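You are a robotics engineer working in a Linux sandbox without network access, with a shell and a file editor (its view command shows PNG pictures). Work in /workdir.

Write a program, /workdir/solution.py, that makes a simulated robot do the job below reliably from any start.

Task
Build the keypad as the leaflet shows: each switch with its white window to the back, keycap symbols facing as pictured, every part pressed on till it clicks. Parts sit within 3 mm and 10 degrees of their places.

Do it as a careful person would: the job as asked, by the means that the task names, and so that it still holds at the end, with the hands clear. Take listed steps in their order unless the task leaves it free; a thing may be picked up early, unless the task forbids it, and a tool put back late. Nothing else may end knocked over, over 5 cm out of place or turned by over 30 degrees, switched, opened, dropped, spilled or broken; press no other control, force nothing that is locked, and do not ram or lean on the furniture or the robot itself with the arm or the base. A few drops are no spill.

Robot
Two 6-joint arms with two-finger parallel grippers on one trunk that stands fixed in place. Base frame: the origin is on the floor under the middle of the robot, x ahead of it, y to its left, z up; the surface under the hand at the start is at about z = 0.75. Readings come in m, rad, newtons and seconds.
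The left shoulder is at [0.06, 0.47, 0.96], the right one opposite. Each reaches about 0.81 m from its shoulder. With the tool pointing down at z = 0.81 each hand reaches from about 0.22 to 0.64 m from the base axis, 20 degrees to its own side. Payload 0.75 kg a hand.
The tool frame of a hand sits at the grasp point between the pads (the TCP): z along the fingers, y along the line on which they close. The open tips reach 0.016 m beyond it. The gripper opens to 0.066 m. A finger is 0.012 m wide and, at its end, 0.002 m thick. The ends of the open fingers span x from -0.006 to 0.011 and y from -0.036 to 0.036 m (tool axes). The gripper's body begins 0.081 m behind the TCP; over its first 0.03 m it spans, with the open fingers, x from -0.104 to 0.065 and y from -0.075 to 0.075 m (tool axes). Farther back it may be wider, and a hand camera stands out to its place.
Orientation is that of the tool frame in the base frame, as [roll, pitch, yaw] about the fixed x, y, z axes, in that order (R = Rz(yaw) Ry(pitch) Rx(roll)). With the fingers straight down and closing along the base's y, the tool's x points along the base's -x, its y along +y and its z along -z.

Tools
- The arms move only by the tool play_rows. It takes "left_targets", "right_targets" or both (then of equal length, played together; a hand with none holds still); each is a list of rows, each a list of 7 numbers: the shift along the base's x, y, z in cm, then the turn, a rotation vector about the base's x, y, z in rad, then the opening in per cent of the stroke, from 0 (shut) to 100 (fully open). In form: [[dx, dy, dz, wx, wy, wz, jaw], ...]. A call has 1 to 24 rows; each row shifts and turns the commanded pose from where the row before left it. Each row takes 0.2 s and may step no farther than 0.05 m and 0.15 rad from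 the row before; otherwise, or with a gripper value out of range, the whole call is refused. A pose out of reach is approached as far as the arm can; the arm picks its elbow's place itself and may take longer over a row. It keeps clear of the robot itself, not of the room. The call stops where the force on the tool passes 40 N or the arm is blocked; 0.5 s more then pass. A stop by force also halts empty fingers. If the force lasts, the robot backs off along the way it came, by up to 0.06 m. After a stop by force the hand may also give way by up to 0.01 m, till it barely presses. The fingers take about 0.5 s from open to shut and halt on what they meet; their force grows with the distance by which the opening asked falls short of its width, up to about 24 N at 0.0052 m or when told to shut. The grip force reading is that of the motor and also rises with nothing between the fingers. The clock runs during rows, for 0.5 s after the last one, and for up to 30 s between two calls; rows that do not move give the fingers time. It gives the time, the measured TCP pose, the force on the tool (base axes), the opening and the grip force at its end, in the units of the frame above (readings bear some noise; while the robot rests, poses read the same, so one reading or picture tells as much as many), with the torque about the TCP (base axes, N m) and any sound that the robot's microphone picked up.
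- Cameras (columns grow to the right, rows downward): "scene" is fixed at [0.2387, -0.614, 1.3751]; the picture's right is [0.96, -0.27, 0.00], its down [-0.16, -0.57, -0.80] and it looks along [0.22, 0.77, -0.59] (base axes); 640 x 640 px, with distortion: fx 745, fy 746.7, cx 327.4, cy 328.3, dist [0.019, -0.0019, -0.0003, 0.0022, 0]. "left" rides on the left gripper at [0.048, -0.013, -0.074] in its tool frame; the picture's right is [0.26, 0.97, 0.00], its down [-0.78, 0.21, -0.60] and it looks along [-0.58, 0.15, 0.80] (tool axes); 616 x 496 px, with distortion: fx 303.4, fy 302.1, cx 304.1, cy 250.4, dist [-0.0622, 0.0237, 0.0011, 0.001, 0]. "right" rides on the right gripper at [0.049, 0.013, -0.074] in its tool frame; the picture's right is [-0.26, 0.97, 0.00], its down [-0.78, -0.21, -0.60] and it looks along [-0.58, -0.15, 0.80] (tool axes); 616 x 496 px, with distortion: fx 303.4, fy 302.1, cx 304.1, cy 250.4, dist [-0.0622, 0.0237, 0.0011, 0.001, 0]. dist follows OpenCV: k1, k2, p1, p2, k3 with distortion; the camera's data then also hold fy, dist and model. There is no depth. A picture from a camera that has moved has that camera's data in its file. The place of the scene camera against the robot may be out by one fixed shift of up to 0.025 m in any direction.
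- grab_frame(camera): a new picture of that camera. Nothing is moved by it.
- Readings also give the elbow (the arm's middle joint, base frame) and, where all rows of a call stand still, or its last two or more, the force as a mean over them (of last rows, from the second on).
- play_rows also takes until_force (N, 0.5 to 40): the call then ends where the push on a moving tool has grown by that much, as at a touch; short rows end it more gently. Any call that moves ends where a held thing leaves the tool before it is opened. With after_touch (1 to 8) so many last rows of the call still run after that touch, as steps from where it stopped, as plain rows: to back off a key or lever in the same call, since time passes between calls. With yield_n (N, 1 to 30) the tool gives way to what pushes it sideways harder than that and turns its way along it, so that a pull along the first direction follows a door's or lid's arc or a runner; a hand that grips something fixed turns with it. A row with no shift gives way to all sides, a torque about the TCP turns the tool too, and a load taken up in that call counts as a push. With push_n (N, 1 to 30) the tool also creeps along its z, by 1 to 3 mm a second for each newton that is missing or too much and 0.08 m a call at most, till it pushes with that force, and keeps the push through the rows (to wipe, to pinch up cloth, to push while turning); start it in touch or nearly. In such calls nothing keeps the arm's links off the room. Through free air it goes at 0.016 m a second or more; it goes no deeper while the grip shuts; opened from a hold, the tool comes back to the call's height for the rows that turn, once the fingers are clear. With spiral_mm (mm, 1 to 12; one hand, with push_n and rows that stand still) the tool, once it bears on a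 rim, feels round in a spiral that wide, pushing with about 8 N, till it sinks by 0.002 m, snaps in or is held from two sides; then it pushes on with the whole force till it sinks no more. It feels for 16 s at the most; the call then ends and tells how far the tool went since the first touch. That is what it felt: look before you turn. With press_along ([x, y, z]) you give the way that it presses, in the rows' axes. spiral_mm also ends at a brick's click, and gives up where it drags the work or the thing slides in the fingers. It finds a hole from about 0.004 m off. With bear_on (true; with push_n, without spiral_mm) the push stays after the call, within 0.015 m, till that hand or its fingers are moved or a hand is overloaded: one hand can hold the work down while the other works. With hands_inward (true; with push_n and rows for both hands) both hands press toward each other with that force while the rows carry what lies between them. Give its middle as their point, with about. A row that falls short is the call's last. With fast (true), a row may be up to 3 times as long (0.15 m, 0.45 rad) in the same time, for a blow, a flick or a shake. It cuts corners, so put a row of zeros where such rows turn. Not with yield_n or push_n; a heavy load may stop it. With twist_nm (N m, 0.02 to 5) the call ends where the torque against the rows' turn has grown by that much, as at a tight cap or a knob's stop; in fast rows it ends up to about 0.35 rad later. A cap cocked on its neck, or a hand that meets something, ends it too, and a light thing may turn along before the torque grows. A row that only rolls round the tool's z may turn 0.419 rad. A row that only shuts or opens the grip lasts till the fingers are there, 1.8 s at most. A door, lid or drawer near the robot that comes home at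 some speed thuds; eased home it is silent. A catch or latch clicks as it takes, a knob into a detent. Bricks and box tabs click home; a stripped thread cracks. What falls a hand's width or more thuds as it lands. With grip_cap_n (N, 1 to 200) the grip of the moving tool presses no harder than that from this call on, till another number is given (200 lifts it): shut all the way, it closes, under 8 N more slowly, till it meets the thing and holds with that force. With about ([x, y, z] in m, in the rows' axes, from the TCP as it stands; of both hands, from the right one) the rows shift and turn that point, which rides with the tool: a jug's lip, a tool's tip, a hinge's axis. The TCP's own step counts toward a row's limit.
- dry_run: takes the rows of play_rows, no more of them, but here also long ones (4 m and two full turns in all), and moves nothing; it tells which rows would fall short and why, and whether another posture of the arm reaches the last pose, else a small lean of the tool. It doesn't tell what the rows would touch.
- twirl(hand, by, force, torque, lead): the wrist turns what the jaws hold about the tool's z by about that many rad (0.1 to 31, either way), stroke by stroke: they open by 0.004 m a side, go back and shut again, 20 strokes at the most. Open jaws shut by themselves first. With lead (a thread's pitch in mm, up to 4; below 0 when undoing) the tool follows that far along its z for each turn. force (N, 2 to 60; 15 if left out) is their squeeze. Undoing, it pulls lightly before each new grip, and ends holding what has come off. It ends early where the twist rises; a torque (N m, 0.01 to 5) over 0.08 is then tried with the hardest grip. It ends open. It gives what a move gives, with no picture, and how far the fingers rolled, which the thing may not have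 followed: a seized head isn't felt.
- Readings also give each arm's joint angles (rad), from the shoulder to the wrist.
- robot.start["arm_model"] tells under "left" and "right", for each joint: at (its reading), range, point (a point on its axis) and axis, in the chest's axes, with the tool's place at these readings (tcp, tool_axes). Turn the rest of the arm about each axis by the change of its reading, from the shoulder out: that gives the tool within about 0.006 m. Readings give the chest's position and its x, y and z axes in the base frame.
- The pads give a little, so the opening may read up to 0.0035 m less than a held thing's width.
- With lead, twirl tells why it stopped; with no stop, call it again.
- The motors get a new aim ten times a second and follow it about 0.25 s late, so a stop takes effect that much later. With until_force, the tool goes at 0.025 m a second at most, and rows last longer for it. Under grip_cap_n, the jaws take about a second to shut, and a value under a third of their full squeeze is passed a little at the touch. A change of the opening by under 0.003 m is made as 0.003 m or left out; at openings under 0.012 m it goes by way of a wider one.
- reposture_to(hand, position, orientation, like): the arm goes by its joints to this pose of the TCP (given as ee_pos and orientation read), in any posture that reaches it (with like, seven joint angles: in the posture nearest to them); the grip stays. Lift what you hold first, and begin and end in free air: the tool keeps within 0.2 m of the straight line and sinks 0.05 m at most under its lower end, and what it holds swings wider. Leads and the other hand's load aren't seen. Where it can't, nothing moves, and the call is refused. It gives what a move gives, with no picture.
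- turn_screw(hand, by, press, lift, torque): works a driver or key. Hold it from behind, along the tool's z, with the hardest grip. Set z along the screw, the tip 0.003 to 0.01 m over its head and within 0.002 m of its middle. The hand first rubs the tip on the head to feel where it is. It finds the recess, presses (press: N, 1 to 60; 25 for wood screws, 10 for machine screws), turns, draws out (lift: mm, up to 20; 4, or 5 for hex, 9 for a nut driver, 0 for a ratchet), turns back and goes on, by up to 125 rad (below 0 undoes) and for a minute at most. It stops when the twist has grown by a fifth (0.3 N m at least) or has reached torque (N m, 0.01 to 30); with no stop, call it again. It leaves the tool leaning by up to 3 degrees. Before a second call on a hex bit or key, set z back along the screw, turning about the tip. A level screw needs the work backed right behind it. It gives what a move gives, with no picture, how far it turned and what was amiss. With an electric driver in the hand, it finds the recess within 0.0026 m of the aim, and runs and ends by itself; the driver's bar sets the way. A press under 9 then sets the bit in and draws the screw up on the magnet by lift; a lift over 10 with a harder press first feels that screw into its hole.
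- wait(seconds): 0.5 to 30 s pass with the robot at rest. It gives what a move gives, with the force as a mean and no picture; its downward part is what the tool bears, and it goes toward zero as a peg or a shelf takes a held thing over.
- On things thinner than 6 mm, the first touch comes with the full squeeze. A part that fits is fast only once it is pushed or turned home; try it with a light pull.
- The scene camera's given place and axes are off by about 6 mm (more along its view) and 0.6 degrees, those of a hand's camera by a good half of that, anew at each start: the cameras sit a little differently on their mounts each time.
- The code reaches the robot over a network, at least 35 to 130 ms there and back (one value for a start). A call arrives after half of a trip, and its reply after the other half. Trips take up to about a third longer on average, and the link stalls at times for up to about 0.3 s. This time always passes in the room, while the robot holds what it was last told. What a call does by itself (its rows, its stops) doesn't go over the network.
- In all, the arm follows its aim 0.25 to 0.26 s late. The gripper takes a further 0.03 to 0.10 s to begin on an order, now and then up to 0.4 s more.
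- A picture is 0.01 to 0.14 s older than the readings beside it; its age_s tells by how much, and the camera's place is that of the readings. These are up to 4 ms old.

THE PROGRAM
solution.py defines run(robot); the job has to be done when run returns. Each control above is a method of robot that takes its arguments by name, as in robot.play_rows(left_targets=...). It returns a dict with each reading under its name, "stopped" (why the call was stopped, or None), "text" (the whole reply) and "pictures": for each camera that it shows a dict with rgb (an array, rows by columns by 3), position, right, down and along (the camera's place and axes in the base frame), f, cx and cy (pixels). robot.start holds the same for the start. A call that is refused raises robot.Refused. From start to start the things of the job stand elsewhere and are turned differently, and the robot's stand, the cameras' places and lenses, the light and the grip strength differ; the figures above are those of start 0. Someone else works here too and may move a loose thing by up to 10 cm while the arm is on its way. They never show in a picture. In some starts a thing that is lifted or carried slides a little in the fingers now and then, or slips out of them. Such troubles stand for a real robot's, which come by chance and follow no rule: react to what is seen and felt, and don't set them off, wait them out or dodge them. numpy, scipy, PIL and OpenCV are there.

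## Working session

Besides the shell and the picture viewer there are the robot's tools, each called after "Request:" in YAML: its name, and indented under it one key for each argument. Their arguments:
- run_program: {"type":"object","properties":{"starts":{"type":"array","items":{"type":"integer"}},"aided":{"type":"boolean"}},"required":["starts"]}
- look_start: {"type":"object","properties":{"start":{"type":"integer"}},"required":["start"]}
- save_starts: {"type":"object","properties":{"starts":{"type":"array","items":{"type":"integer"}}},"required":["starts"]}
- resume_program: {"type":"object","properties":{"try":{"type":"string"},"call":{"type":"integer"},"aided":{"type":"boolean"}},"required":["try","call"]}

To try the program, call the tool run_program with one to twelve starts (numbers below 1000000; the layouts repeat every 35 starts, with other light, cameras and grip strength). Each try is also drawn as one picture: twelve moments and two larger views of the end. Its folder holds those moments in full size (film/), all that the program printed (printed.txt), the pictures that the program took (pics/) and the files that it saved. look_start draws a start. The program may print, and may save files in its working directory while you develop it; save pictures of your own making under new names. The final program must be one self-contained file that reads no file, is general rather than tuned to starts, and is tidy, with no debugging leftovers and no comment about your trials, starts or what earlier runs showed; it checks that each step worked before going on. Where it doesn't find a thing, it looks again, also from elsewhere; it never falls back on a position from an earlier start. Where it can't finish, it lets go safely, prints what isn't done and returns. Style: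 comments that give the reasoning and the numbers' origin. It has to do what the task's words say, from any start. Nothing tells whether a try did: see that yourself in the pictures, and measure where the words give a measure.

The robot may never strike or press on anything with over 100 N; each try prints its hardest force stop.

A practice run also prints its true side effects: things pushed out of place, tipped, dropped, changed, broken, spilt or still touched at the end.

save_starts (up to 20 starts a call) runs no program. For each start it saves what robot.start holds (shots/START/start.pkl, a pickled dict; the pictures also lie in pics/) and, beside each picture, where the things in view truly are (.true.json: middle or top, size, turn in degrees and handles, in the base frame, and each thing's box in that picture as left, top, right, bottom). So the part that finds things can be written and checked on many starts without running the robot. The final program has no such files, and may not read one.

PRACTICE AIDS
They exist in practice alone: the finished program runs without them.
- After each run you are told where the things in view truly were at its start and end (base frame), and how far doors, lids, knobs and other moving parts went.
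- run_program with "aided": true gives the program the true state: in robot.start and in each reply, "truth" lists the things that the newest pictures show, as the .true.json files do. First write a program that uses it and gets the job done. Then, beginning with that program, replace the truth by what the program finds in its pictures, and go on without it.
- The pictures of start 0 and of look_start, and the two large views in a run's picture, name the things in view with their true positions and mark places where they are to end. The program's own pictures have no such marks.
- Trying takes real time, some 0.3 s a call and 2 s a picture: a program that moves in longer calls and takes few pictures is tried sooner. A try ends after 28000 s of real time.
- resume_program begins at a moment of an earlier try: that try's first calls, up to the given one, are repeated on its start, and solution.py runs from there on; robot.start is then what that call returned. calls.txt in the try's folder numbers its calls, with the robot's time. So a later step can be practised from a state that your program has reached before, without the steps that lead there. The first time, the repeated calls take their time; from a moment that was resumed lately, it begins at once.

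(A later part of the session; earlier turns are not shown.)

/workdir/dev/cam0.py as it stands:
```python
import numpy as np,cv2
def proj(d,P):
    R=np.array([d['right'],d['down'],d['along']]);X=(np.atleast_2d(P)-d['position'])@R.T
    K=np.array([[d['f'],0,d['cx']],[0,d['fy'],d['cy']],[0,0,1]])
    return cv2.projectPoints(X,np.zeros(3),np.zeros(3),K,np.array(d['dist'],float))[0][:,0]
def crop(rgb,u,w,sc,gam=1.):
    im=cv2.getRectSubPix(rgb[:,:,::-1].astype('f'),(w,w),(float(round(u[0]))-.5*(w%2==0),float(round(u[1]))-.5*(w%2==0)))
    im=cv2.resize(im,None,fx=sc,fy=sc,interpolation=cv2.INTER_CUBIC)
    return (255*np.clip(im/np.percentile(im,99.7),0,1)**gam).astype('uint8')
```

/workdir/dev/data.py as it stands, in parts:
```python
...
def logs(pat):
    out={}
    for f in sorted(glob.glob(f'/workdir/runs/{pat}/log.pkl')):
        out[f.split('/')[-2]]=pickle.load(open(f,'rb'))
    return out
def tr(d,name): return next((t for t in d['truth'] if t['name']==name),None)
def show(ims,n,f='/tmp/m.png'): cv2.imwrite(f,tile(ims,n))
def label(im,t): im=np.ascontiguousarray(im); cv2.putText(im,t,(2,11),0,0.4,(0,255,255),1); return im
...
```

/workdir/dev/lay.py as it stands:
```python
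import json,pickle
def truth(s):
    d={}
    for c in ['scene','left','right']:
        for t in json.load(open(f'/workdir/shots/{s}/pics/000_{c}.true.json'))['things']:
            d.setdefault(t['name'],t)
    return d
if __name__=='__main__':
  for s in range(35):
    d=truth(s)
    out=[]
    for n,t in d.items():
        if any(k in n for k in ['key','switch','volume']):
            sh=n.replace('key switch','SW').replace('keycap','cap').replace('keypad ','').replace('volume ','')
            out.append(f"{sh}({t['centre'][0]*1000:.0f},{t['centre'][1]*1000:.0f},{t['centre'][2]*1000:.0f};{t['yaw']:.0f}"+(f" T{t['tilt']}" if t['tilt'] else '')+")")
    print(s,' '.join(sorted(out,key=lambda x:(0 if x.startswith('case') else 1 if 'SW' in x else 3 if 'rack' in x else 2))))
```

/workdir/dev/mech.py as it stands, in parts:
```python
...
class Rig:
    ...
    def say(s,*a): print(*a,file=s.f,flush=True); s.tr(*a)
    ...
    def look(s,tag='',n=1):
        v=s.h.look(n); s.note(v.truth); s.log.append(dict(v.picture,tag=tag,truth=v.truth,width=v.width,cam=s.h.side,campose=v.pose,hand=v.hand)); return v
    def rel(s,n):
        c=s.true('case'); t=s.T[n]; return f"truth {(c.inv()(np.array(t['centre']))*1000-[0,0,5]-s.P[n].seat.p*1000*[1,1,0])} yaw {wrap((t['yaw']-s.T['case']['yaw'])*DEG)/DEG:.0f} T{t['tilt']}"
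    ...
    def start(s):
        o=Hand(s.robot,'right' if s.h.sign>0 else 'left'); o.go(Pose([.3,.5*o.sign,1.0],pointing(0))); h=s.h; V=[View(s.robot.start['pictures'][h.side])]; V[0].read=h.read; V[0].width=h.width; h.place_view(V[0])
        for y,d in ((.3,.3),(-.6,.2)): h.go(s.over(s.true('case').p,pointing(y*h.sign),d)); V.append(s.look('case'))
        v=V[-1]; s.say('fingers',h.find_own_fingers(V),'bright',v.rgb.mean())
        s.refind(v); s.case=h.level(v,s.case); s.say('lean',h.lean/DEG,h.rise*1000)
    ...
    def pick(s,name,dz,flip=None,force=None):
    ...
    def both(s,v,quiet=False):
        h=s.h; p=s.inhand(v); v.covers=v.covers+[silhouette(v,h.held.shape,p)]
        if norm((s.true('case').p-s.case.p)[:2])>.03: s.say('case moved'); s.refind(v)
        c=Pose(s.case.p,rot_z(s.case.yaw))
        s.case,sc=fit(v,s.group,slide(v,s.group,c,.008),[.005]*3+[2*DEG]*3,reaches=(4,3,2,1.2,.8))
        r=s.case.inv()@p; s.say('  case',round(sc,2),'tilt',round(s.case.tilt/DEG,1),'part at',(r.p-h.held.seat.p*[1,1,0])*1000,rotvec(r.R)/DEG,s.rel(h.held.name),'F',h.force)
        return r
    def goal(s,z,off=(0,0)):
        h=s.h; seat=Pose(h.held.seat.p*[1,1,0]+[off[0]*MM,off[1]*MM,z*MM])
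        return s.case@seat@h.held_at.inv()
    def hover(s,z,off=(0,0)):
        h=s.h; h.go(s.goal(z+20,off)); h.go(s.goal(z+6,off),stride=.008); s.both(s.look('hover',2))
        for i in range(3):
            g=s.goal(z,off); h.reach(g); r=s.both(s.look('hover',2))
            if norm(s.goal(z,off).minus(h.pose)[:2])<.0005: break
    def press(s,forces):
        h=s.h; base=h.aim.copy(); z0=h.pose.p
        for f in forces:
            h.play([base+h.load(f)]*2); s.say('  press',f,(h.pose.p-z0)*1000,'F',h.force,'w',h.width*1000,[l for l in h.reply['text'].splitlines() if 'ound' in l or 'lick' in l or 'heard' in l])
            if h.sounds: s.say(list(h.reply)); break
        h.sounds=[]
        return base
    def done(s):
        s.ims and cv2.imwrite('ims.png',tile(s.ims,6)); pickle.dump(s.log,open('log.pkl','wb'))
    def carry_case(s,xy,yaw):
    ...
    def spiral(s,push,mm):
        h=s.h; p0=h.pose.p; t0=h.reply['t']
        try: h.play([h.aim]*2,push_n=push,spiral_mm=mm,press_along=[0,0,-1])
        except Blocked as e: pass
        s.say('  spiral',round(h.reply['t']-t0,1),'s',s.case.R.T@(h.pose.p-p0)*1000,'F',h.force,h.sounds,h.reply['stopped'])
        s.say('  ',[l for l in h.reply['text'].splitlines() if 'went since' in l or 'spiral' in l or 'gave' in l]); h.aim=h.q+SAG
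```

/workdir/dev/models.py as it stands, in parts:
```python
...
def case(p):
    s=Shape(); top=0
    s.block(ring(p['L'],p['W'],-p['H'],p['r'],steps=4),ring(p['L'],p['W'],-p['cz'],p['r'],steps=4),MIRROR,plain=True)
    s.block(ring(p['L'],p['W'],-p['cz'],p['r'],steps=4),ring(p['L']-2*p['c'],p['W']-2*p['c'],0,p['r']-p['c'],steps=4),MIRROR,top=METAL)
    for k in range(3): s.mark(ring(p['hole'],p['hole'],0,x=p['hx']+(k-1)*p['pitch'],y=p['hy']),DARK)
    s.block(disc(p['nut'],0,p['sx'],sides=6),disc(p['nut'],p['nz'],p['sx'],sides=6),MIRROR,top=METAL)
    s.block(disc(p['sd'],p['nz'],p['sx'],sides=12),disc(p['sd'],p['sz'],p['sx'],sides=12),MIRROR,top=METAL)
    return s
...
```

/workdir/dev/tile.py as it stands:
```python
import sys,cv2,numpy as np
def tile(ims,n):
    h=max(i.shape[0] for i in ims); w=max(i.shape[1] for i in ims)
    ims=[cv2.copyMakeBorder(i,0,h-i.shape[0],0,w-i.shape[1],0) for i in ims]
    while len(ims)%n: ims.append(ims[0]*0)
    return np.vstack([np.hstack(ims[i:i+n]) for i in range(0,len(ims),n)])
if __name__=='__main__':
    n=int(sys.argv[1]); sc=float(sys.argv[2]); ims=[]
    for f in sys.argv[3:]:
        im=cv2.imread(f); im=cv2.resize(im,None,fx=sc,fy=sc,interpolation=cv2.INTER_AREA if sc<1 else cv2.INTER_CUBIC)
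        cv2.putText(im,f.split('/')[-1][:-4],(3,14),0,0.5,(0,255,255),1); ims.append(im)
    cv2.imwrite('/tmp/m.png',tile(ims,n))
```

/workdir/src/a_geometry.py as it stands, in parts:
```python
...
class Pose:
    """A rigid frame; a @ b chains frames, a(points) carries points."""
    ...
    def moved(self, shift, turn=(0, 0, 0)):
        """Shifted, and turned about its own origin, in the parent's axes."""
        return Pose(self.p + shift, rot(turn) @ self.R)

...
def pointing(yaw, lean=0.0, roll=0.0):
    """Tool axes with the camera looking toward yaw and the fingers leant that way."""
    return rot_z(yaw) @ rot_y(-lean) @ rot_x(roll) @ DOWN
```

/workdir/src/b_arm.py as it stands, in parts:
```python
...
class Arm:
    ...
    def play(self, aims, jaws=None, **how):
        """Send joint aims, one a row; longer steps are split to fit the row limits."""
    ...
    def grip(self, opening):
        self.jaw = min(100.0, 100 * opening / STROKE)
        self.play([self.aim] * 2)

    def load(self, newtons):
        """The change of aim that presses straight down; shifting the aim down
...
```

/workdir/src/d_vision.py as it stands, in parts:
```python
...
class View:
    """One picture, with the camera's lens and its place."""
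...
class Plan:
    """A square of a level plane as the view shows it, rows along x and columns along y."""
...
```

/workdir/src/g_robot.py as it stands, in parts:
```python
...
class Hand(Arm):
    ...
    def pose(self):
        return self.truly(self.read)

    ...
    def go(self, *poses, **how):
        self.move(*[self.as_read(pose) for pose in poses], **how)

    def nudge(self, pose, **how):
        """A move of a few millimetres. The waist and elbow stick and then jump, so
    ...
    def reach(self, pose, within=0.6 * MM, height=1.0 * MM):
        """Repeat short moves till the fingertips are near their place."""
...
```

View /workdir/runs/021_start163/ims.png

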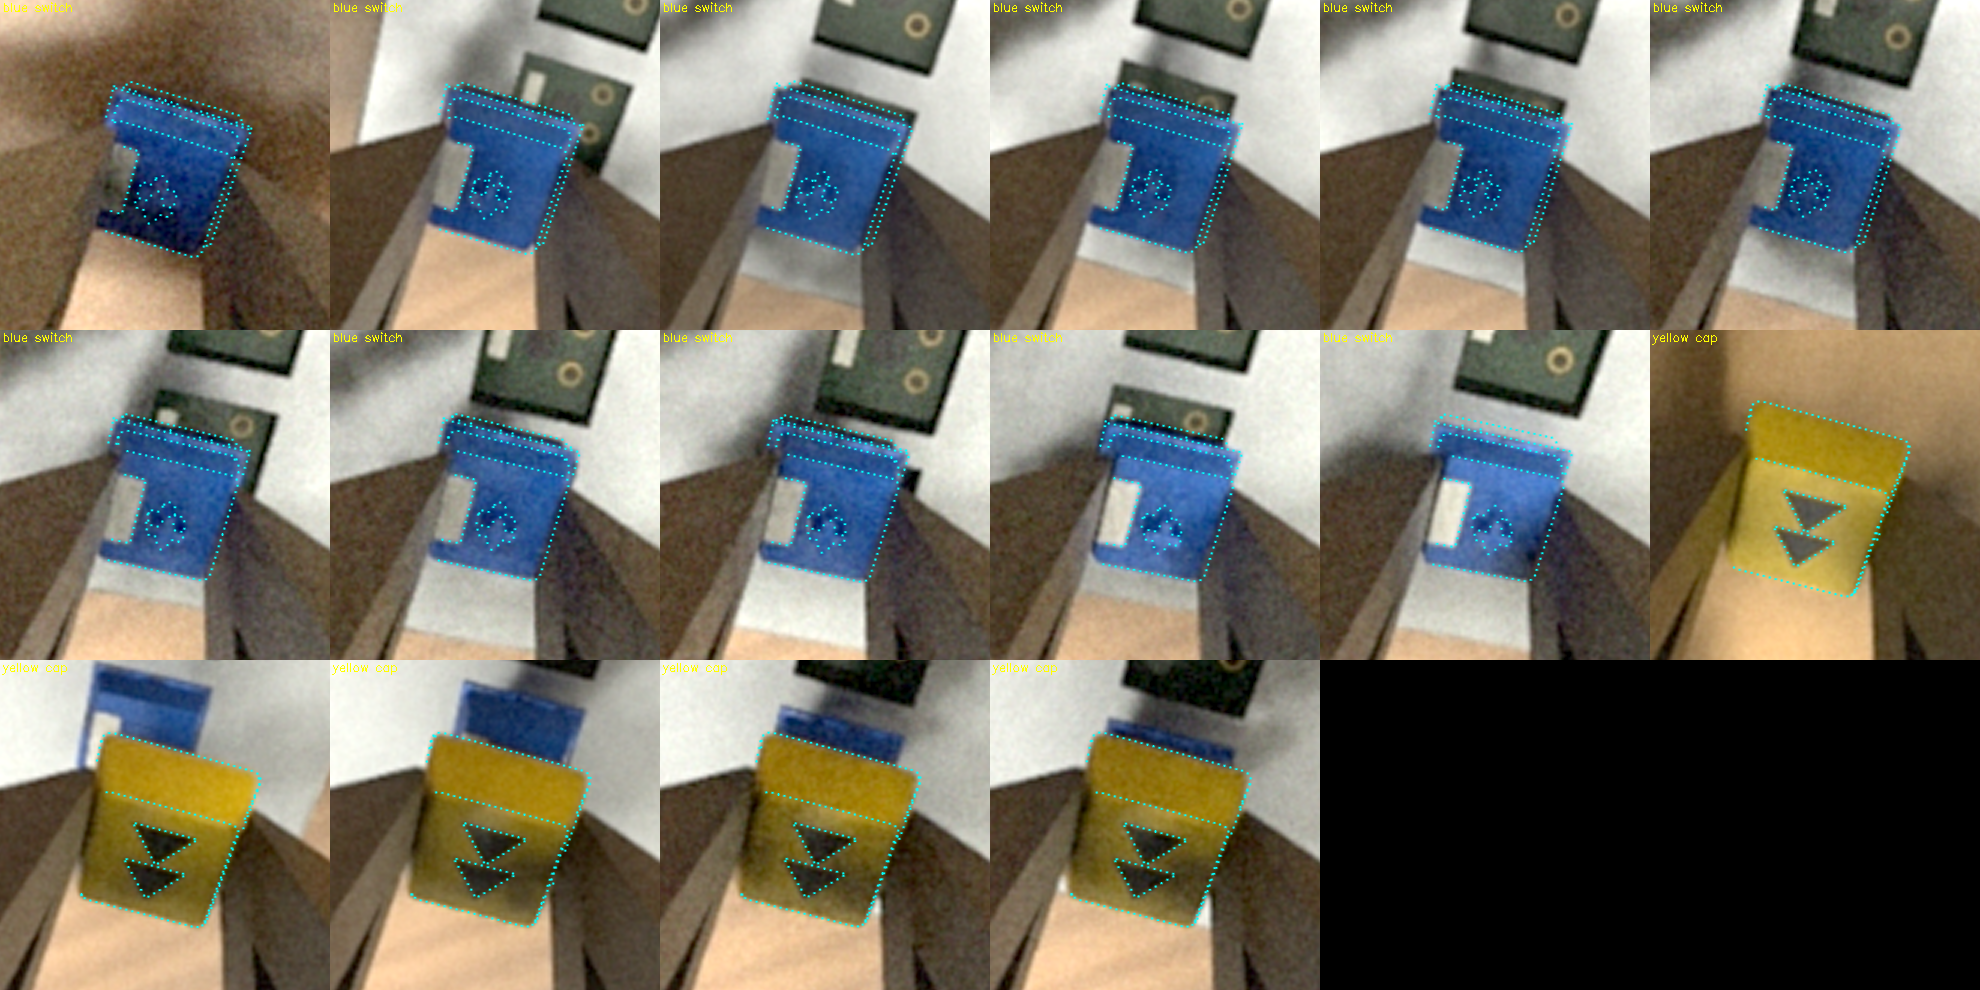

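```bash
cd /workdir && grep -h RESULT runs/017*/out.txt | cut -c1-190; cat runs/017_start10/solution.py | sed -n 8,22p | cut -c1-220; grep "in hand" runs/021_start163/out.txt | head -12
```

```text
RESULT 2 None [w11.9 dz-5.8 T2] [w11.9 dz-5.7 T1] [w11.9 dz-5.7 T2]
RESULT 2 10 [w13.0 dz-4.3 T6] [w13.0 dz-4.0 T8] [w13.0 dz-4.2 T6]
RESULT -2 None [w15.4 dz-1.2 T2] [w14.5 dz-1.4 T4] [w14.5 dz-1.6 T1]
RESULT -2 10 [w13.0 dz-3.8 T7] [w13.0 dz-4.0 T8] [w13.0 dz-4.4 T6]
RESULT 1.2 10 [w12.8 dz-4.3 T1] [w12.8 dz-4.3 T2] [w12.8 dz-4.8 T1]
RESULT 1.2 None [w3.1 dz-8.2 T10] [w3.1 dz-8.4 T10] [w3.1 dz-8.0 T10]
RESULT -3.5 None [w14.3 dz0.4 T5] [w14.3 dz1.3 T6] [w14.3 dz0.9 T5]
RESULT 2.5 None [w12.3 dz-4.9 T6] [w12.3 dz-4.4 T7] [w12.3 dz-4.7 T6]
RESULT -1.5 None [w14.3 dz-0.6 T5] [w14.3 dz-0.8 T6] [w14.3 dz-0.2 T5]
RESULT 1.5 15 stopped in row 5 (left hand): the held thing left the tool; the commanded pose is now the measured one
RESULT 2 None [w13.8 dz-7.3 T15] [w13.8 dz-7.3 T15] [w13.8 dz-6.5 T16]
RESULT 2 10 stopped in row 2 (left hand): the held thing left the tool; the commanded pose is now the measured one
RESULT -2 None [w0.0 dz-53.5 T79] [w0.0 dz-83.0 T79] [w0.0 dz-55.6 T79]
RESULT 2 None stopped in row 1 (left hand): the force on the tool passed its limit at 40 N (the readings are from after the stop); the commanded pose is now the measured one
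RESULT 2 10 [w14.4 dz-7.6 T13] [w14.4 dz-7.6 T13] [w14.4 dz-7.1 T13]
RESULT -2 None out of reach
    for dz,force in [(2,None),(2,10),(-2,None),(-2,10),(1.2,10),(1.2,None),(-3.5,None),(2.5,None),(-1.5,None),(1.5,15)]:
      try:
        name=['purple switch','blue switch'][k%2]; k+=1
        if r.T[name]['tilt']>20: name='orange switch'
        if r.T[name]['tilt']>20: break
        r.pick(name,dz,force=force,flip=0); out=[state(name)]; P=h.pose
        h.go(P.moved([.02,-.03,.03],[0,0,.6*np.sign(h.q[5])])); out.append(state(name)); h.go(P); out.append(state(name))
        r.say('RESULT',dz,force,*out)
        h.go(P.moved([0,0,-.044]),stride=.008,free=False); h.jaw=55; h.play([h.aim]*2,grip_cap_n=200); h.go(P); r.look()
      except Blocked as e: r.say('RESULT',dz,force,e); h.grip(.036); h.go(h.pose.moved([0,0,.04])); r.look()
    r.done()
 in hand 0.41 [ 1.9 -0.2 -0.7] [-6.1  0.8  0.6]
 in hand 0.53 [ 1.5 -0.1 -0.3] [-5.  -2.6  0.4]
 in hand 0.5 [ 1.6  0.1 -0.4] [-7.3 -1.3  0.6]
 in hand 0.51 [ 1.2 -0.   0.4] [-5.6 -3.4 -0.1]
 in hand 0.51 [ 1.1 -0.   0.7] [-5.8 -2.9 -0.3]
 in hand 0.55 [1.  0.  0.9] [-6.3 -2.9 -0.2]
 in hand 0.64 [ 0.9 -0.1  1. ] [-0.1 -2.  -0.9]
 in hand 0.62 [ 0.9 -0.1  1. ] [ 0.5 -1.9 -0.6]
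 in hand 0.64 [ 0.8 -0.1  0.9] [ 1.5 -1.  -0.5]
 in hand 0.72 [ 0.9 -0.2  0.5] [ 3.9 -0.9 -0.5]
 in hand 0.61 [ 1.2 -0.2  0.2] [ 4.5 -0.5 -0.5]
 in hand 0.77 [ 0.1 -0.1 -3.8] [-3.6  8.5 -0.8]
```

```bash
cd /workdir && python - <<'E'
import sys; sys.path.insert(0,'dev'); sys.path.insert(0,'src')
from lay import truth
from data import *
from d_vision import *
for s in (0,23):
    for n,t in truth(s).items(): print(s,n,t['centre'],t.get('size'),t.get('yaw'))
    break
ims=[]
for s in (0,5,9,13,20,23,25,27):
    st=pickle.load(open(f'shots/{s}/start.pkl','rb')); v=View(st['pictures']['scene'])
    P=Plan(v,np.array([.45,0,.75]),.45,.002); im=P.image*P.seen[...,None]
    im=(255*np.clip(im/np.percentile(im,98),0,1)**.6).astype('uint8')[::-1,::-1,::-1].copy()
    for x in (.2,.3,.4,.5,.6): cv2.line(im,(0,int((.9-x)/.002)),(6,int((.9-x)/.002)),(0,255,0)); 
    for sg in (1,-1):
        for r in (.46,.52): cv2.circle(im,(int((.45-.47*sg)/.002),int((.9-.06)/.002)),int(r/.002),(255,255,0),1)
    ims.append(label(im[70:400],str(s)))
show(ims,4)
E
```

```text
0 keypad case [0.423, 0.095, 0.767] [0.12, 0.054, 0.035] -49.0
0 blue key switch [0.516, 0.027, 0.759] [0.016, 0.016, 0.018] -1.0
0 orange key switch [0.544, 0.165, 0.759] [0.016, 0.016, 0.018] -64.0
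0 purple key switch [0.41, 0.323, 0.759] [0.016, 0.016, 0.018] 172.0
0 yellow keycap [0.615, -0.129, 0.755] [0.018, 0.018, 0.01] 49.0
0 green keycap [0.439, 0.238, 0.755] [0.018, 0.018, 0.01] 171.0
0 red keycap [0.304, -0.143, 0.755] [0.018, 0.018, 0.01] 27.0
0 volume knob [0.529, 0.219, 0.767] [0.022, 0.022, 0.015] 104.0
0 switch rack [0.531, 0.249, 0.755] [0.096, 0.136, 0.01] -96.0
0 keycap rack [0.499, -0.07, 0.755] [0.104, 0.136, 0.01] -90.0
0 fuse [0.507, -0.253, 0.77] [0.006, 0.006, 0.032] -90.0
0 fuse cap [0.507, -0.305, 0.78] [0.019, 0.019, 0.021] -90.0
0 preamp valve [0.577, -0.253, 0.789] [0.021, 0.021, 0.054] -90.0
0 pilot lamp lens [0.507, -0.357, 0.778] [0.021, 0.021, 0.018] -90.0
```

View /tmp/m.png

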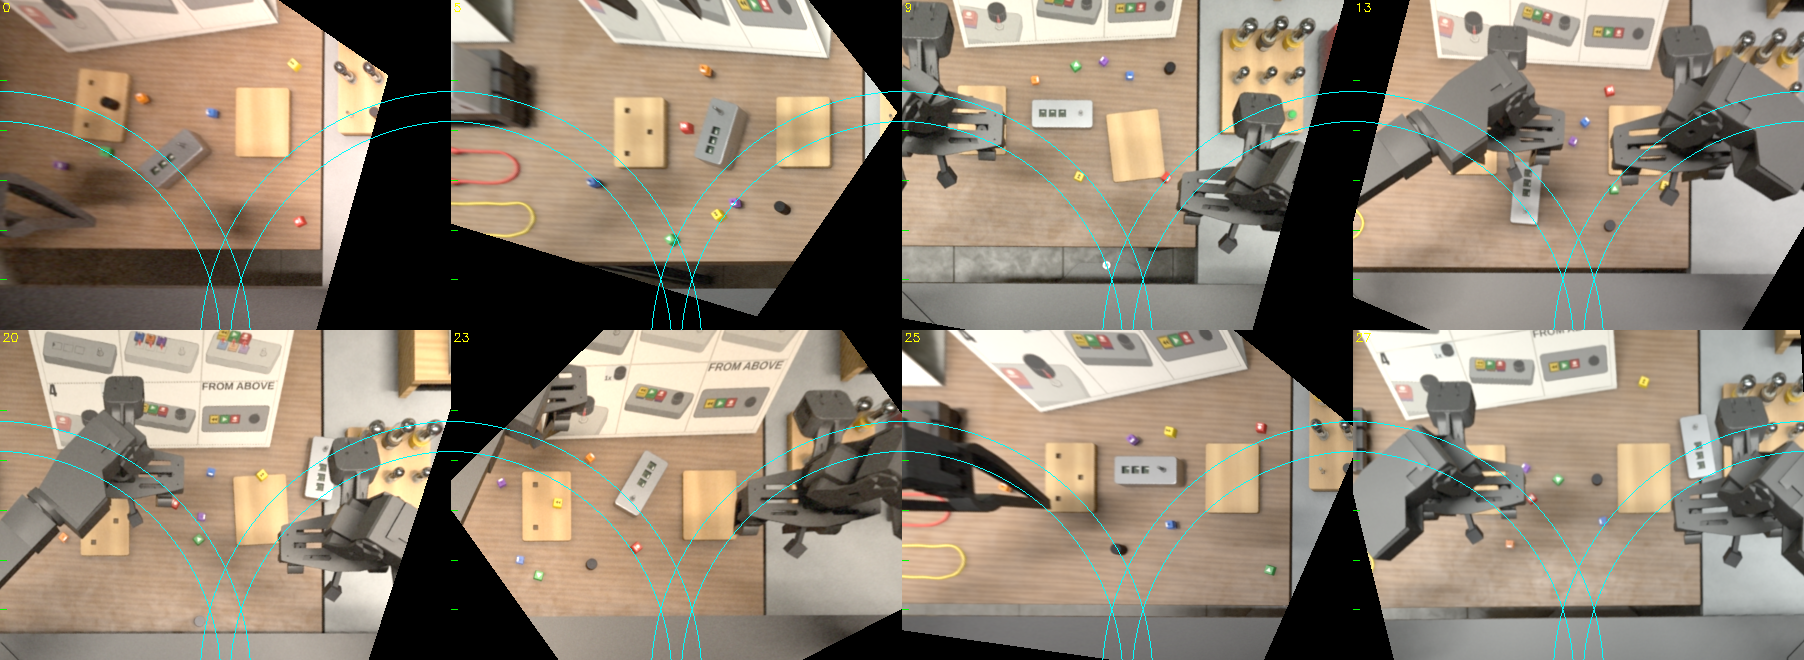

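```bash
cd /workdir && cat > solution.py <<'E'
import sys,os; sys.path.insert(0,'/workdir/dev')
from mech import *
def run(robot):
    r=Rig(robot); h=r.h; k=(int(os.getcwd().split('start')[-1])-268)//35; far,top=k%2,k//2
    R=open('res.txt','w')
    def res(*a): print(*a,file=R,flush=True); r.say(*a)
    try:
        r.start(); r.carry_case((.25,.025),90*DEG if far else -90*DEG)
        dz=1.0 if top else -2
        for name,dz,hov,off in [('blue switch',dz,9,(0,0)),('orange switch',dz,9,(1.5,0)),('purple switch',dz,9,(0,1.5)),('yellow cap',-3,18,(0,0)),('green cap',-3,18,(-1.5,0)),('red cap',-3,18,(0,-2)),('knob',-2,23,(0,0))]:
            r.pick(name,dz); w=h.width; r.hover(hov+3,off)
            res(name,'w',round(w*1000,1),round(h.width*1000,1),h.held_at.p*1000)
            for i in range(3):
                h.sounds=[]
                h.reach(r.goal(hov,off)); x=r.both(r.look('hover',1)); a=r.rel(name); t=h.reply['t']
                r.spiral(10,5)
                x=r.both(r.look('down',1)); res('  ',a,'->',r.rel(name),round(h.reply['t']-t),'s',h.sounds,'seen z',round(x.p[2]*1000,1)); off=(0,0)
                if h.sounds or x.p[2]<h.held.seat.p[2]+.0035: break
                h.nudge(h.pose.moved([0,0,.008]),stride=.004)
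            part=r.P[name]
            h.grip(h.width+.007); h.nudge(h.pose.moved([0,0,.025]),stride=.008); v=r.look('released'); res('   released',r.rel(name))
            if not h.sounds:
                top=r.case@Pose(part.seat.p*[1,1,0]+[0,0,.001+part.seat.p[2]+part.half_height],pointing(r.flip))
                h.grip(0); h.reach(top.moved([0,0,.003])); h.nudge(top.moved([0,0,-.003]),stride=.003,free=False)
                try: r.press([4,8,12,16,20])
                except Blocked as e: r.say(e)
                s=h.reply['text'].count('snap')
                h.play([h.q+SAG]); h.go(h.pose.moved([0,0,.03]),jaw=.04); v=r.look('after'); res('   pressed',r.rel(name))
            r.group.append((part.shape,part.seat))
    except Blocked as e: res(e)
    finally: r.done()
E
```

```text
(no output)
```

Request:
run_program:
  starts: [268,303,338,373]
  aided: true

```text
start 268: the program ran to its end; ended at 141 s after 129 calls; force stops 1, the hardest at 40 N; side effects: pad switch is still touched; picture: runs/022_start268/film.png
truly, at the start (base frame, m): keypad case middle [0.439, 0.067, 0.767], turned 149.0 degrees; blue key switch middle [0.293, 0.303, 0.759], turned -11.0 degrees; orange key switch middle [0.492, 0.165, 0.759], turned -137.0 degrees; purple key switch middle [0.444, 0.339, 0.759], turned -66.0 degrees; yellow keycap middle [0.403, 0.229, 0.764], turned -99.0 degrees; green keycap middle [0.263, 0.266, 0.755], turned 164.0 degrees; red keycap middle [0.317, 0.073, 0.755], turned -141.0 degrees; volume knob middle [0.284, 0.163, 0.758], turned -63.0 degrees; keycap rack middle [0.399, -0.07, 0.755], turned -90.0 degrees; switch rack middle [0.399, 0.25, 0.755], turned -90.0 degrees; fuse middle [0.407, -0.253, 0.77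], turned -90.0 degrees; leaflet middle [0.633, 0.05, 0.883], turned -89.0 degrees; fuse cap middle [0.407, -0.305, 0.78], turned -90.0 degrees; valve rack middle [0.477, -0.305, 0.76], turned -90.0 degrees; red patch lead middle [0.335, 0.547, 0.754]; rectifier valve middle [0.549, -0.305, 0.804], turned -90.0 degrees
truly, at the end (base frame, m): keypad case middle [0.248, 0.017, 0.767], turned -87.0 degrees; blue key switch middle [0.244, 0.055, 0.775], turned -87.0 degrees; orange key switch middle [0.248, 0.029, 0.781], turned -88.0 degrees; purple key switch middle [0.444, 0.339, 0.759], turned -66.0 degrees; yellow keycap middle [0.403, 0.229, 0.764], turned -99.0 degrees; red keycap middle [0.317, 0.073, 0.755], turned -141.0 degrees; keycap rack middle [0.399, -0.07, 0.755], turned -90.0 degrees; switch rack middle [0.399, 0.25, 0.755], turned -90.0 degrees; amplifier chassis middle [0.467, -0.59, 0.815], turned -90.0 degrees; pilot lamp lens middle [0.407, -0.357, 0.778], turned -90.0 degrees; preamp valve middle [0.477, -0.357, 0.789], turned -90.0 degrees; fuse cap middle [0.407, -0.305, 0.78], turned -90.0 degrees; fuse middle [0.407, -0.253, 0.77], turned -90.0 degrees; preamp valve middle [0.477, -0.305, 0.789], turned -90.0 degrees; power valve middle [0.549, -0.357, 0.8], turned -90.0 degrees; preamp valve middle [0.477, -0.253, 0.789], turned -90.0 degrees

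start 303: the program ran to its end; ended at 47 s after 36 calls; force stops 0; side effects: none; picture: runs/022_start303/film.png
truly, at the start (base frame, m): keypad case middle [0.439, 0.067, 0.767], turned 149.0 degrees; blue key switch middle [0.293, 0.303, 0.759], turned -11.0 degrees; orange key switch middle [0.492, 0.164, 0.759], turned -137.0 degrees; purple key switch middle [0.445, 0.338, 0.759], turned -66.0 degrees; yellow keycap middle [0.403, 0.229, 0.764], turned -99.0 degrees; green keycap middle [0.263, 0.266, 0.755], turned 164.0 degrees; red keycap middle [0.317, 0.073, 0.755], turned -141.0 degrees; volume knob middle [0.284, 0.163, 0.758], turned -63.0 degrees; keycap rack middle [0.399, -0.07, 0.755], turned -90.0 degrees; fuse middle [0.407, -0.253, 0.77], turned -90.0 degrees; switch rack middle [0.399, 0.25, 0.755], turned -90.0 degrees; fuse cap middle [0.407, -0.305, 0.78], turned -90.0 degrees; power valve middle [0.549, -0.253, 0.8], turned -90.0 degrees; leaflet middle [0.633, 0.05, 0.883], turned -89.0 degrees; valve rack middle [0.477, -0.305, 0.76], turned -90.0 degrees; red patch lead middle [0.335, 0.547, 0.754]
truly, at the end (base frame, m): keypad case middle [0.248, 0.023, 0.767], turned 91.0 degrees; blue key switch middle [0.236, 0.194, 0.757], turned 113.0 degrees; orange key switch middle [0.492, 0.164, 0.759], turned -137.0 degrees; purple key switch middle [0.445, 0.338, 0.759], turned -66.0 degrees; yellow keycap middle [0.403, 0.229, 0.764], turned -99.0 degrees; red keycap middle [0.317, 0.073, 0.755], turned -141.0 degrees; volume knob middle [0.284, 0.163, 0.758], turned -63.0 degrees; switch rack middle [0.399, 0.25, 0.755], turned -90.0 degrees; pilot lamp lens middle [0.407, -0.357, 0.778], turned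 -90.0 degrees; amplifier chassis middle [0.467, -0.59, 0.815], turned -90.0 degrees; preamp valve middle [0.477, -0.357, 0.789], turned -90.0 degrees; fuse cap middle [0.407, -0.305, 0.78], turned -90.0 degrees; preamp valve middle [0.477, -0.305, 0.789], turned -90.0 degrees; keycap rack middle [0.399, -0.07, 0.755], turned -90.0 degrees; power valve middle [0.549, -0.357, 0.8], turned -90.0 degrees; fuse middle [0.407, -0.253, 0.77], turned -90.0 degrees

start 338: the program ran to its end; ended at 513 s after 400 calls; force stops 1, the hardest at 40 N; side effects: none; picture: runs/022_start338/film.png
truly, at the start (base frame, m): keypad case middle [0.439, 0.067, 0.767], turned 149.0 degrees; blue key switch middle [0.293, 0.303, 0.759], turned -11.0 degrees; orange key switch middle [0.492, 0.164, 0.759], turned -137.0 degrees; purple key switch middle [0.445, 0.338, 0.759], turned -66.0 degrees; yellow keycap middle [0.403, 0.229, 0.764], turned -99.0 degrees; green keycap middle [0.263, 0.266, 0.755], turned 164.0 degrees; red keycap middle [0.317, 0.073, 0.755], turned -141.0 degrees; volume knob middle [0.284, 0.163, 0.758], turned -63.0 degrees; keycap rack middle [0.399, -0.07, 0.755], turned -90.0 degrees; fuse middle [0.407, -0.253, 0.77], turned -90.0 degrees; switch rack middle [0.399, 0.25, 0.755], turned -90.0 degrees; fuse cap middle [0.407, -0.305, 0.78], turned -90.0 degrees; power valve middle [0.549, -0.253, 0.8], turned -90.0 degrees; red patch lead middle [0.335, 0.547, 0.754]; leaflet middle [0.633, 0.05, 0.883], turned -89.0 degrees; valve rack middle [0.477, -0.305, 0.76], turned -90.0 degrees
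truly, at the end (base frame, m): keypad case middle [0.283, 0.027, 0.767], turned -99.0 degrees; blue key switch middle [0.289, 0.065, 0.773], turned -99.0 degrees; orange key switch middle [0.286, 0.046, 0.773], turned -100.0 degrees; purple key switch middle [0.283, 0.027, 0.773], turned -99.0 degrees; yellow keycap middle [0.188, 0.008, 0.755], turned 175.0 degrees; green keycap middle [0.184, 0.051, 0.755], turned -86.0 degrees; red keycap middle [0.247, 0.034, 0.758], turned -98.0 degrees; volume knob middle [0.26, -0.026, 0.78], turned -126.0 degrees; keycap rack middle [0.399, -0.07, 0.755], turned -90.0 degrees; fuse middle [0.407, -0.253, 0.77], turned -90.0 degrees; pilot lamp lens middle [0.407, -0.357, 0.778], turned -90.0 degrees; amplifier chassis middle [0.467, -0.59, 0.815], turned -90.0 degrees; switch rack middle [0.399, 0.25, 0.755], turned -90.0 degrees; preamp valve middle [0.477, -0.253, 0.789], turned -90.0 degrees; fuse cap middle [0.407, -0.305, 0.78], turned -90.0 degrees; preamp valve middle [0.477, -0.305, 0.789], turned -90.0 degrees

start 373: the program ran to its end; ended at 422 s after 351 calls; force stops 0; side effects: pad cap is still touched; picture: runs/022_start373/film.png
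truly, at the start (base frame, m): keypad case middle [0.439, 0.067, 0.767], turned 149.0 degrees; blue key switch middle [0.293, 0.303, 0.759], turned -11.0 degrees; orange key switch middle [0.492, 0.165, 0.759], turned -137.0 degrees; purple key switch middle [0.444, 0.339, 0.759], turned -66.0 degrees; yellow keycap middle [0.403, 0.229, 0.764], turned -99.0 degrees; green keycap middle [0.263, 0.266, 0.755], turned 164.0 degrees; red keycap middle [0.317, 0.073, 0.755], turned -141.0 degrees; volume knob middle [0.284, 0.163, 0.758], turned -63.0 degrees; keycap rack middle [0.399, -0.07, 0.755], turned -90.0 degrees; switch rack middle [0.399, 0.25, 0.755], turned -90.0 degrees; fuse middle [0.407, -0.253, 0.77], turned -90.0 degrees; leaflet middle [0.633, 0.05, 0.883], turned -89.0 degrees; fuse cap middle [0.407, -0.305, 0.78], turned -90.0 degrees; power valve middle [0.549, -0.253, 0.8], turned -90.0 degrees; valve rack middle [0.477, -0.305, 0.76], turned -90.0 degrees; rectifier valve middle [0.549, -0.305, 0.804], turned -90.0 degrees
truly, at the end (base frame, m): keypad case middle [0.201, 0.004, 0.767], turned 116.0 degrees; blue key switch middle [0.218, -0.031, 0.773], turned 116.0 degrees; orange key switch middle [0.21, -0.013, 0.773], turned 116.0 degrees; purple key switch middle [0.201, 0.004, 0.773], turned 115.0 degrees; yellow keycap middle [0.218, -0.031, 0.784], turned 116.0 degrees; green keycap middle [0.21, -0.013, 0.784], turned 117.0 degrees; red keycap middle [0.184, -0.002, 0.778], turned 101.0 degrees; volume knob middle [0.224, 0.052, 0.761], turned -62.0 degrees; keycap rack middle [0.399, -0.07, 0.755], turned -90.0 degrees; switch rack middle [0.399, 0.25, 0.755], turned -90.0 degrees; pilot lamp lens middle [0.407, -0.357,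 0.778], turned -90.0 degrees; amplifier chassis middle [0.467, -0.59, 0.815], turned -90.0 degrees; fuse cap middle [0.407, -0.305, 0.78], turned -90.0 degrees; fuse middle [0.407, -0.253, 0.77], turned -90.0 degrees; power valve middle [0.549, -0.357, 0.8], turned -90.0 degrees; valve rack middle [0.477, -0.305, 0.76], turned -90.0 degrees
```

```bash
cd /workdir && for d in runs/022*; do echo $d; grep -E "^tilt|^fingers" $d/out.txt | cut -c1-60; sed -e 's/truth //g' -e 's/heard: //' -e 's/  */ /g' $d/res.txt | cut -c1-150; done
```

```text
runs/022_start268
fingers 0.9830684686730433 bright 76.36246
tilt 0.2570728964258896 [251.1  26.4 771.6]
blue switch w 16.6 16.6 [ 1.4 0.2 -1.4]
 [ 0. 0.3 13. ] yaw 11 T124 -> [ 0. -0.7 6. ] yaw 10 T125 18 s [] seen z 2.8
 released [-0.1 -2. 3. ] yaw 0 T157
 pressed [-0.1 -2. 3. ] yaw 1 T155
orange switch w 11.5 12.0 [ 0.4 -0.9 -2.1]
stopped in row 2 (left hand): the force on the tool passed its limit at 40 N (the readings are from after the stop); the commanded pose is now the mea
runs/022_start303
fingers 0.9843054188718173 bright 64.84263
tilt 0.9662656481221231 [249.7  27.1 770.4]
stopped in row 3 (left hand): the held thing left the tool; the commanded pose is now the measured one
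runs/022_start338
fingers 0.984961812298035 bright 78.470345
tilt 1.3769975867644453 [251.1  27.5 770.8]
blue switch w 2.7 2.7 [-1.1 -1.4 3.8]
 [-1. -0.3 4. ] yaw -1 T18 -> [-0.9 -0.7 4. ] yaw 3 T17 17 s [] seen z 7.1
 [ 2. -0.5 6. ] yaw 4 T19 -> [0. 0.3 3. ] yaw 0 T6 18 s [] seen z 7.3
 [1. 0.4 3. ] yaw -1 T4 -> [0. 0.7 1. ] yaw -1 T3 2 s ['snap'] seen z 5.5
 released [0. 0.7 1. ] yaw 0 T0
orange switch w 12.4 12.4 [-0.2 -0.4 1.1]
 [0.9 1.4 9. ] yaw -2 T4 -> [-0. 0.7 1. ] yaw -2 T2 19 s ['snap'] seen z 2.1
 released [-0. 0.7 1. ] yaw -1 T0
purple switch w 12.7 12.7 [-0.5 -0.2 -0.4]
 [-0.1 1. 8. ] yaw 0 T1 -> [-0.1 0. 1. ] yaw 1 T2 14 s ['snap'] seen z 2.1
 released [-0.1 0. 1. ] yaw 0 T0
yellow cap w 16.7 16.7 [ 0. -0.3 -4.6]
 [ 2.1 -0.6 16. ] yaw 0 T1 -> [ 7.1 -0.5 15. ] yaw 1 T1 18 s [] seen z 17.3
 [ 3.4 -11.9 15. ] yaw 8 T2 -> [ 3.8 -14.9 11. ] yaw 8 T3 18 s [] seen z 13.3
 released [ 4.5 -18.5 5. ] yaw 12 T0
 pressed [ 86.2 -72.1 -17. ] yaw -78 T0
green cap w 16.2 16.2 [-0. -0.2 -2.4]
 [ 1.3 -13.8 15. ] yaw 12 T4 -> [ 3.2 -13.2 11. ] yaw 13 T6 18 s [] seen z 13.7
 released [ 7.6 -24.4 5. ] yaw -3 T0
 pressed [ 36.7 -99.2 -17. ] yaw 25 T0
red cap w 17.0 17.0 [ 3.1 -0.4 -7.3]
 [ 3.8 -21.7 17. ] yaw 1 T4 -> [ -3.1 -28.7 7. ] yaw -1 T6 18 s [] seen z 10.5
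 released [ -1.4 -33.5 -14. ] yaw 0 T104
 pressed [ -1.2 -37.6 -14. ] yaw 1 T104
knob w 21.1 21.1 [-1.2 0.2 -1.5]
 [ 9.4 -18.1 15. ] yaw -30 T2 -> [18. -8.7 8. ] yaw -28 T0 19 s [] seen z 12.4
 released [18. -8.7 8. ] yaw -28 T0
 pressed [ 19.9 -14.4 8. ] yaw -27 T0
runs/022_start373
fingers 0.9814589465935939 bright 84.974846
tilt 0.6956496537462503 [248.8  23.  771.1]
blue switch w 2.9 2.9 [ 2.7 -0.8 3. ]
 [-3. -0.3 6. ] yaw 0 T2 -> [0. 0. 0.] yaw 0 T2 14 s ['snap'] seen z 3.8
 released [0. 0. 1.] yaw 1 T0
orange switch w 13.0 13.0 [-0.6 0.1 1.2]
 [ 3. 1. 10.] yaw 0 T5 -> [0. 0. 2.] yaw 0 T1 19 s [] seen z 1.2
 released [0. 0. 2.] yaw 1 T0
 pressed [0. 0. 1.] yaw 0 T0
purple switch w 12.8 12.5 [0.7 0. 1.5]
 [-0.1 3. 7. ] yaw 0 T4 -> [-0.1 0. 0. ] yaw -1 T2 16 s ['snap'] seen z 8.3
 released [-0.1 0. 1. ] yaw -1 T0
yellow cap w 17.0 17.0 [-1.2 -0. -5. ]
 [-1. 0. 16.] yaw -1 T2 -> [ 0. 0. 12.] yaw -1 T1 9 s ['snap'] seen z 14.5
 released [ 0. 0. 12.] yaw 0 T0
green cap w 16.8 16.8 [ 1.8 -0. -1.9]
 [-2. 1. 19.] yaw 1 T7 -> [ 0. 0. 12.] yaw 2 T4 16 s ['snap'] seen z 12.4
 released [ 0. -1. 12.] yaw 1 T0
red cap w 17.0 17.0 [ 1.3 -0.2 -5.3]
 [-1. -2. 17.] yaw 0 T1 -> [ 0.9 1. 12. ] yaw 1 T3 18 s [] seen z 14.6
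 released [ 0. 1. 13.] yaw 6 T3
 pressed [ 7.7 13.1 8. ] yaw 1 T25
knob w 21.0 21.0 [-1. 0.2 -0.6]
 [ 7.3 -15.2 23. ] yaw 150 T4 -> [ -3.4 -23.6 8. ] yaw 152 T0 19 s [] seen z 4.8
 released [ -4.1 -22.3 8. ] yaw 152 T0
 pressed [ -2. -42.2 -11. ] yaw -178 T90
```

```bash
cd /workdir && for s in 268 338; do echo == $s; awk '/^lean/{n++} n>=2' runs/022_start$s/trace.txt | sed -n 1,19p | cut -c1-185; done; python - <<'E'
import sys; sys.path.insert(0,'dev')
from data import *
from cam0 import *
ims=[]
for k,L in logs('022*').items():
    for d in [d for d in L if d['tag'] in('blue switch','grip')][:3]:
        t=tr(d,'blue key switch'); ims.append(label(crop(d['rgb'],(300,310),220,1.4,.7),k[-3:]+d['tag']+f" T{t['tilt']}"))
show(ims,6)
E
```

```text
== 268
lean [-0.2 -1.   0. ] 0.8716735515478247 [0.2 0.  0.8] -88.0
   # 15 [ 43.4 301.4 -33.6] -> [293.9 298.9 813.8] F [ 4.7 -4.7 -3.5] w 35.9 aim-q [-12.5 -15.8   6.2  -4.4 -14.9 -13.9] 
blue switch seen 1.46 [-0.2  2.8  3.1] 0.3
   # 5 [ -3.3   7.2 -48.4] -> [292.9 306.  771.4] F [-0.3 -1.9  3.4] w 35.9 aim-q [ -2.  -12.9   4.4  -6.   -8.3   5.6] 
   # 3 [40.1 48.6 43.9] -> [326.8 356.1 806.9] F [-1.6 -0.7 -5.3] w 35.9 aim-q [ -7.6 -29.8 -10.    1.   -1.9 -13.2] 
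blue switch seen 0.51 [1.3 5.6 0.9] 0.1
   # 9 [ -6.1   8.2 -61.5] -> [328.4 363.2 753.1] F [ 1.5 -1.8  3.6] w 35.9 aim-q [ -1.1 -16.    3.7  -0.2  -0.    9.5] 
   # 11 [ -0.   -2.5 -15.2] -> [327.  363.7 751.4] F [-4.4  1.8  1.8] w 35.9 aim-q [  5.5  34.4   4.7  -2.1 -63.4  16.8] stopped in row 3 (left hand): the force on the tool changed 
 touch 3.4 vision dz -2.5 [-4.4  1.8  1.8] [-0.3  1.1 -4.5  4.6 13.1 -8.7]
   # 3 [-2.1 -1.9 12.1] -> [328.2 362.8 760. ] F [ 6.2 -1.4 -5.6] w 35.9 aim-q [  8.6 -38.2   4.2  -2.2   1.7  -0.9] 
   # 1 [-2.4  1.7 -8.9] -> [324.6 363.2 755. ] F [-2.5  0.5  2.4] w 35.9 aim-q [ -0.5 -17.4  -9.6   2.4   8.2  -6.6] 
   # 1 [ 5.9 -2.1 10.6] -> [327.7 362.2 760. ] F [ 2.2 -1.9 -5.7] w 35.9 aim-q [  0.  -28.1  -7.9   1.7   4.5  -1. ] 
   # 1 [-4.9  1.7 -8.9] -> [326.4 362.8 757.7] F [-1.7  1.7  2.8] w 35.9 aim-q [-0.2 -8.9 -8.   4.1  4.3  0.3] 
   # 1 [ 4.4 -1.9  8.4] -> [327.8 361.8 760.6] F [ 1.7 -0.2 -6.1] w 35.9 aim-q [  0.5 -26.2  -7.6  -0.8   2.8   1.1] 
   # 1 [-4.9  2.3 -9.5] -> [325.9 362.7 757.1] F [-1.3  0.6  3.2] w 35.9 aim-q [ -1.4 -10.7  -8.6   2.5   4.4  -4.6] 
   # 1 [ 4.5 -1.9  8.7] -> [327.8 362.5 759.1] F [ 4.5 -1.4 -5.2] w 35.9 aim-q [  1.6 -31.1  -8.    0.8   6.9  -0.6] 
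 at [1.3 0.1 0.7]
   # 2 [0. 0. 0.] -> [326.5 362.8 760.2] F [0.  0.6 0.3] w 16.6 aim-q [  0.3 -29.2  -7.   -0.9  -6.   -3.2] 
   # 2 [0. 0. 0.] -> [326.6 362.6 760.3] F [1.  0.5 0.4] w 16.6 aim-q [  0.2 -28.7  -7.2  -1.   -5.3  -3.3] 
== 338
lean [ 0.4 -1.3  0. ] 1.5930760572910874 [0.2 0.  0.8] -88.0
   # 15 [ 50.5 301.1 -33.7] -> [294.4 298.2 816.3] F [ 4.7 -4.7 -2.6] w 35.9 aim-q [-11.8 -21.5  11.8  -7.6 -18.4  -6.4] 
blue switch seen 1.74 [0.9 2.1 3.4] 0.6
   # 5 [ -2.9   7.  -47.8] -> [293.2 305.6 774.3] F [-0.5 -2.2  4.2] w 35.9 aim-q [-2.4 -9.5 -3.2 -5.9  1.   2.9] 
blue switch seen 1.58 [0.3 2.5 3. ] 0.7
   # 3 [ -1.7  -2.  -17.9] -> [292.9 305.9 757.2] F [0.7 0.2 3.7] w 35.9 aim-q [  6.3  -8.3   2.4  -5.5 -10.3   4.8] 
   # 12 [  2.4  -0.7 -16.7] -> [294.3 305.1 751.8] F [-0.8  1.7 -0.6] w 35.9 aim-q [  2.3  32.5  -2.5  -0.7 -40.3  -1.1] stopped in row 7 (left hand): the force on the tool changed 
 touch 1.8 vision dz 1.2 [-0.8  1.7 -0.6] [  1.   -0.4 -11.2  -1.3  -0.9   2.7]
   # 4 [ 1.9 -0.8 16.4] -> [292.9 305.9 764.5] F [ 1.8 -1.3 -5.4] w 35.9 aim-q [ -0.2 -29.8 -12.6  -4.3   1.4   1.2] 
   # 1 [ -3.6   2.6 -10.7] -> [294.9 305.  760.5] F [-0.6 -0.6  3.5] w 35.9 aim-q [  0.9 -11.6  -6.7  -2.8   7.4  -0.9] 
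   # 1 [ 2.5 -2.1  8.6] -> [294.4 304.8 762.7] F [ 4.7 -2.3 -5.1] w 35.9 aim-q [ -1.5 -30.   -8.7   1.7   6.3 -10.1] 
   # 1 [-3.9  3.1 -8.4] -> [293.1 306.3 760.1] F [ 0.8 -1.2  3.3] w 35.9 aim-q [  0.2 -13.7  -5.6  -1.2  -0.3   3.4] 
   # 1 [ 4.4 -3.4  9.1] -> [294.2 305.4 763.4] F [ 2.5 -1.3 -5.9] w 35.9 aim-q [ -0.  -26.9  -9.9   0.6   2.6   2.3] 
   # 1 [-3.7  2.6 -9. ] -> [292.1 306.7 759.1] F [-2.7  2.4  2.1] w 35.9 aim-q [  0.2 -16.   -7.8  -1.4  -1.1   4.7] 
   # 1 [ 4.9 -3.2 10. ] -> [293.6 305.6 763.2] F [ 1.5  0.  -6.1] w 35.9 aim-q [ -0.  -28.5  -8.4  -2.2  -3.5   3.6] 
 at [-0.3 -0.   1.4]
   # 2 [0. 0. 0.] -> [295.3 302.1 767.7] F [-1.1 -2.6  2.1] w 2.7 aim-q [ -4.7 -16.1  -7.1  -5.5  -1.1   2.9] 
   # 2 [0. 0. 0.] -> [295.6 302.  767.8] F [-1.3 -1.1  1.6] w 2.7 aim-q [ -4.9 -15.8  -7.   -4.8  -0.6   2.2] 
 width 2.7
```

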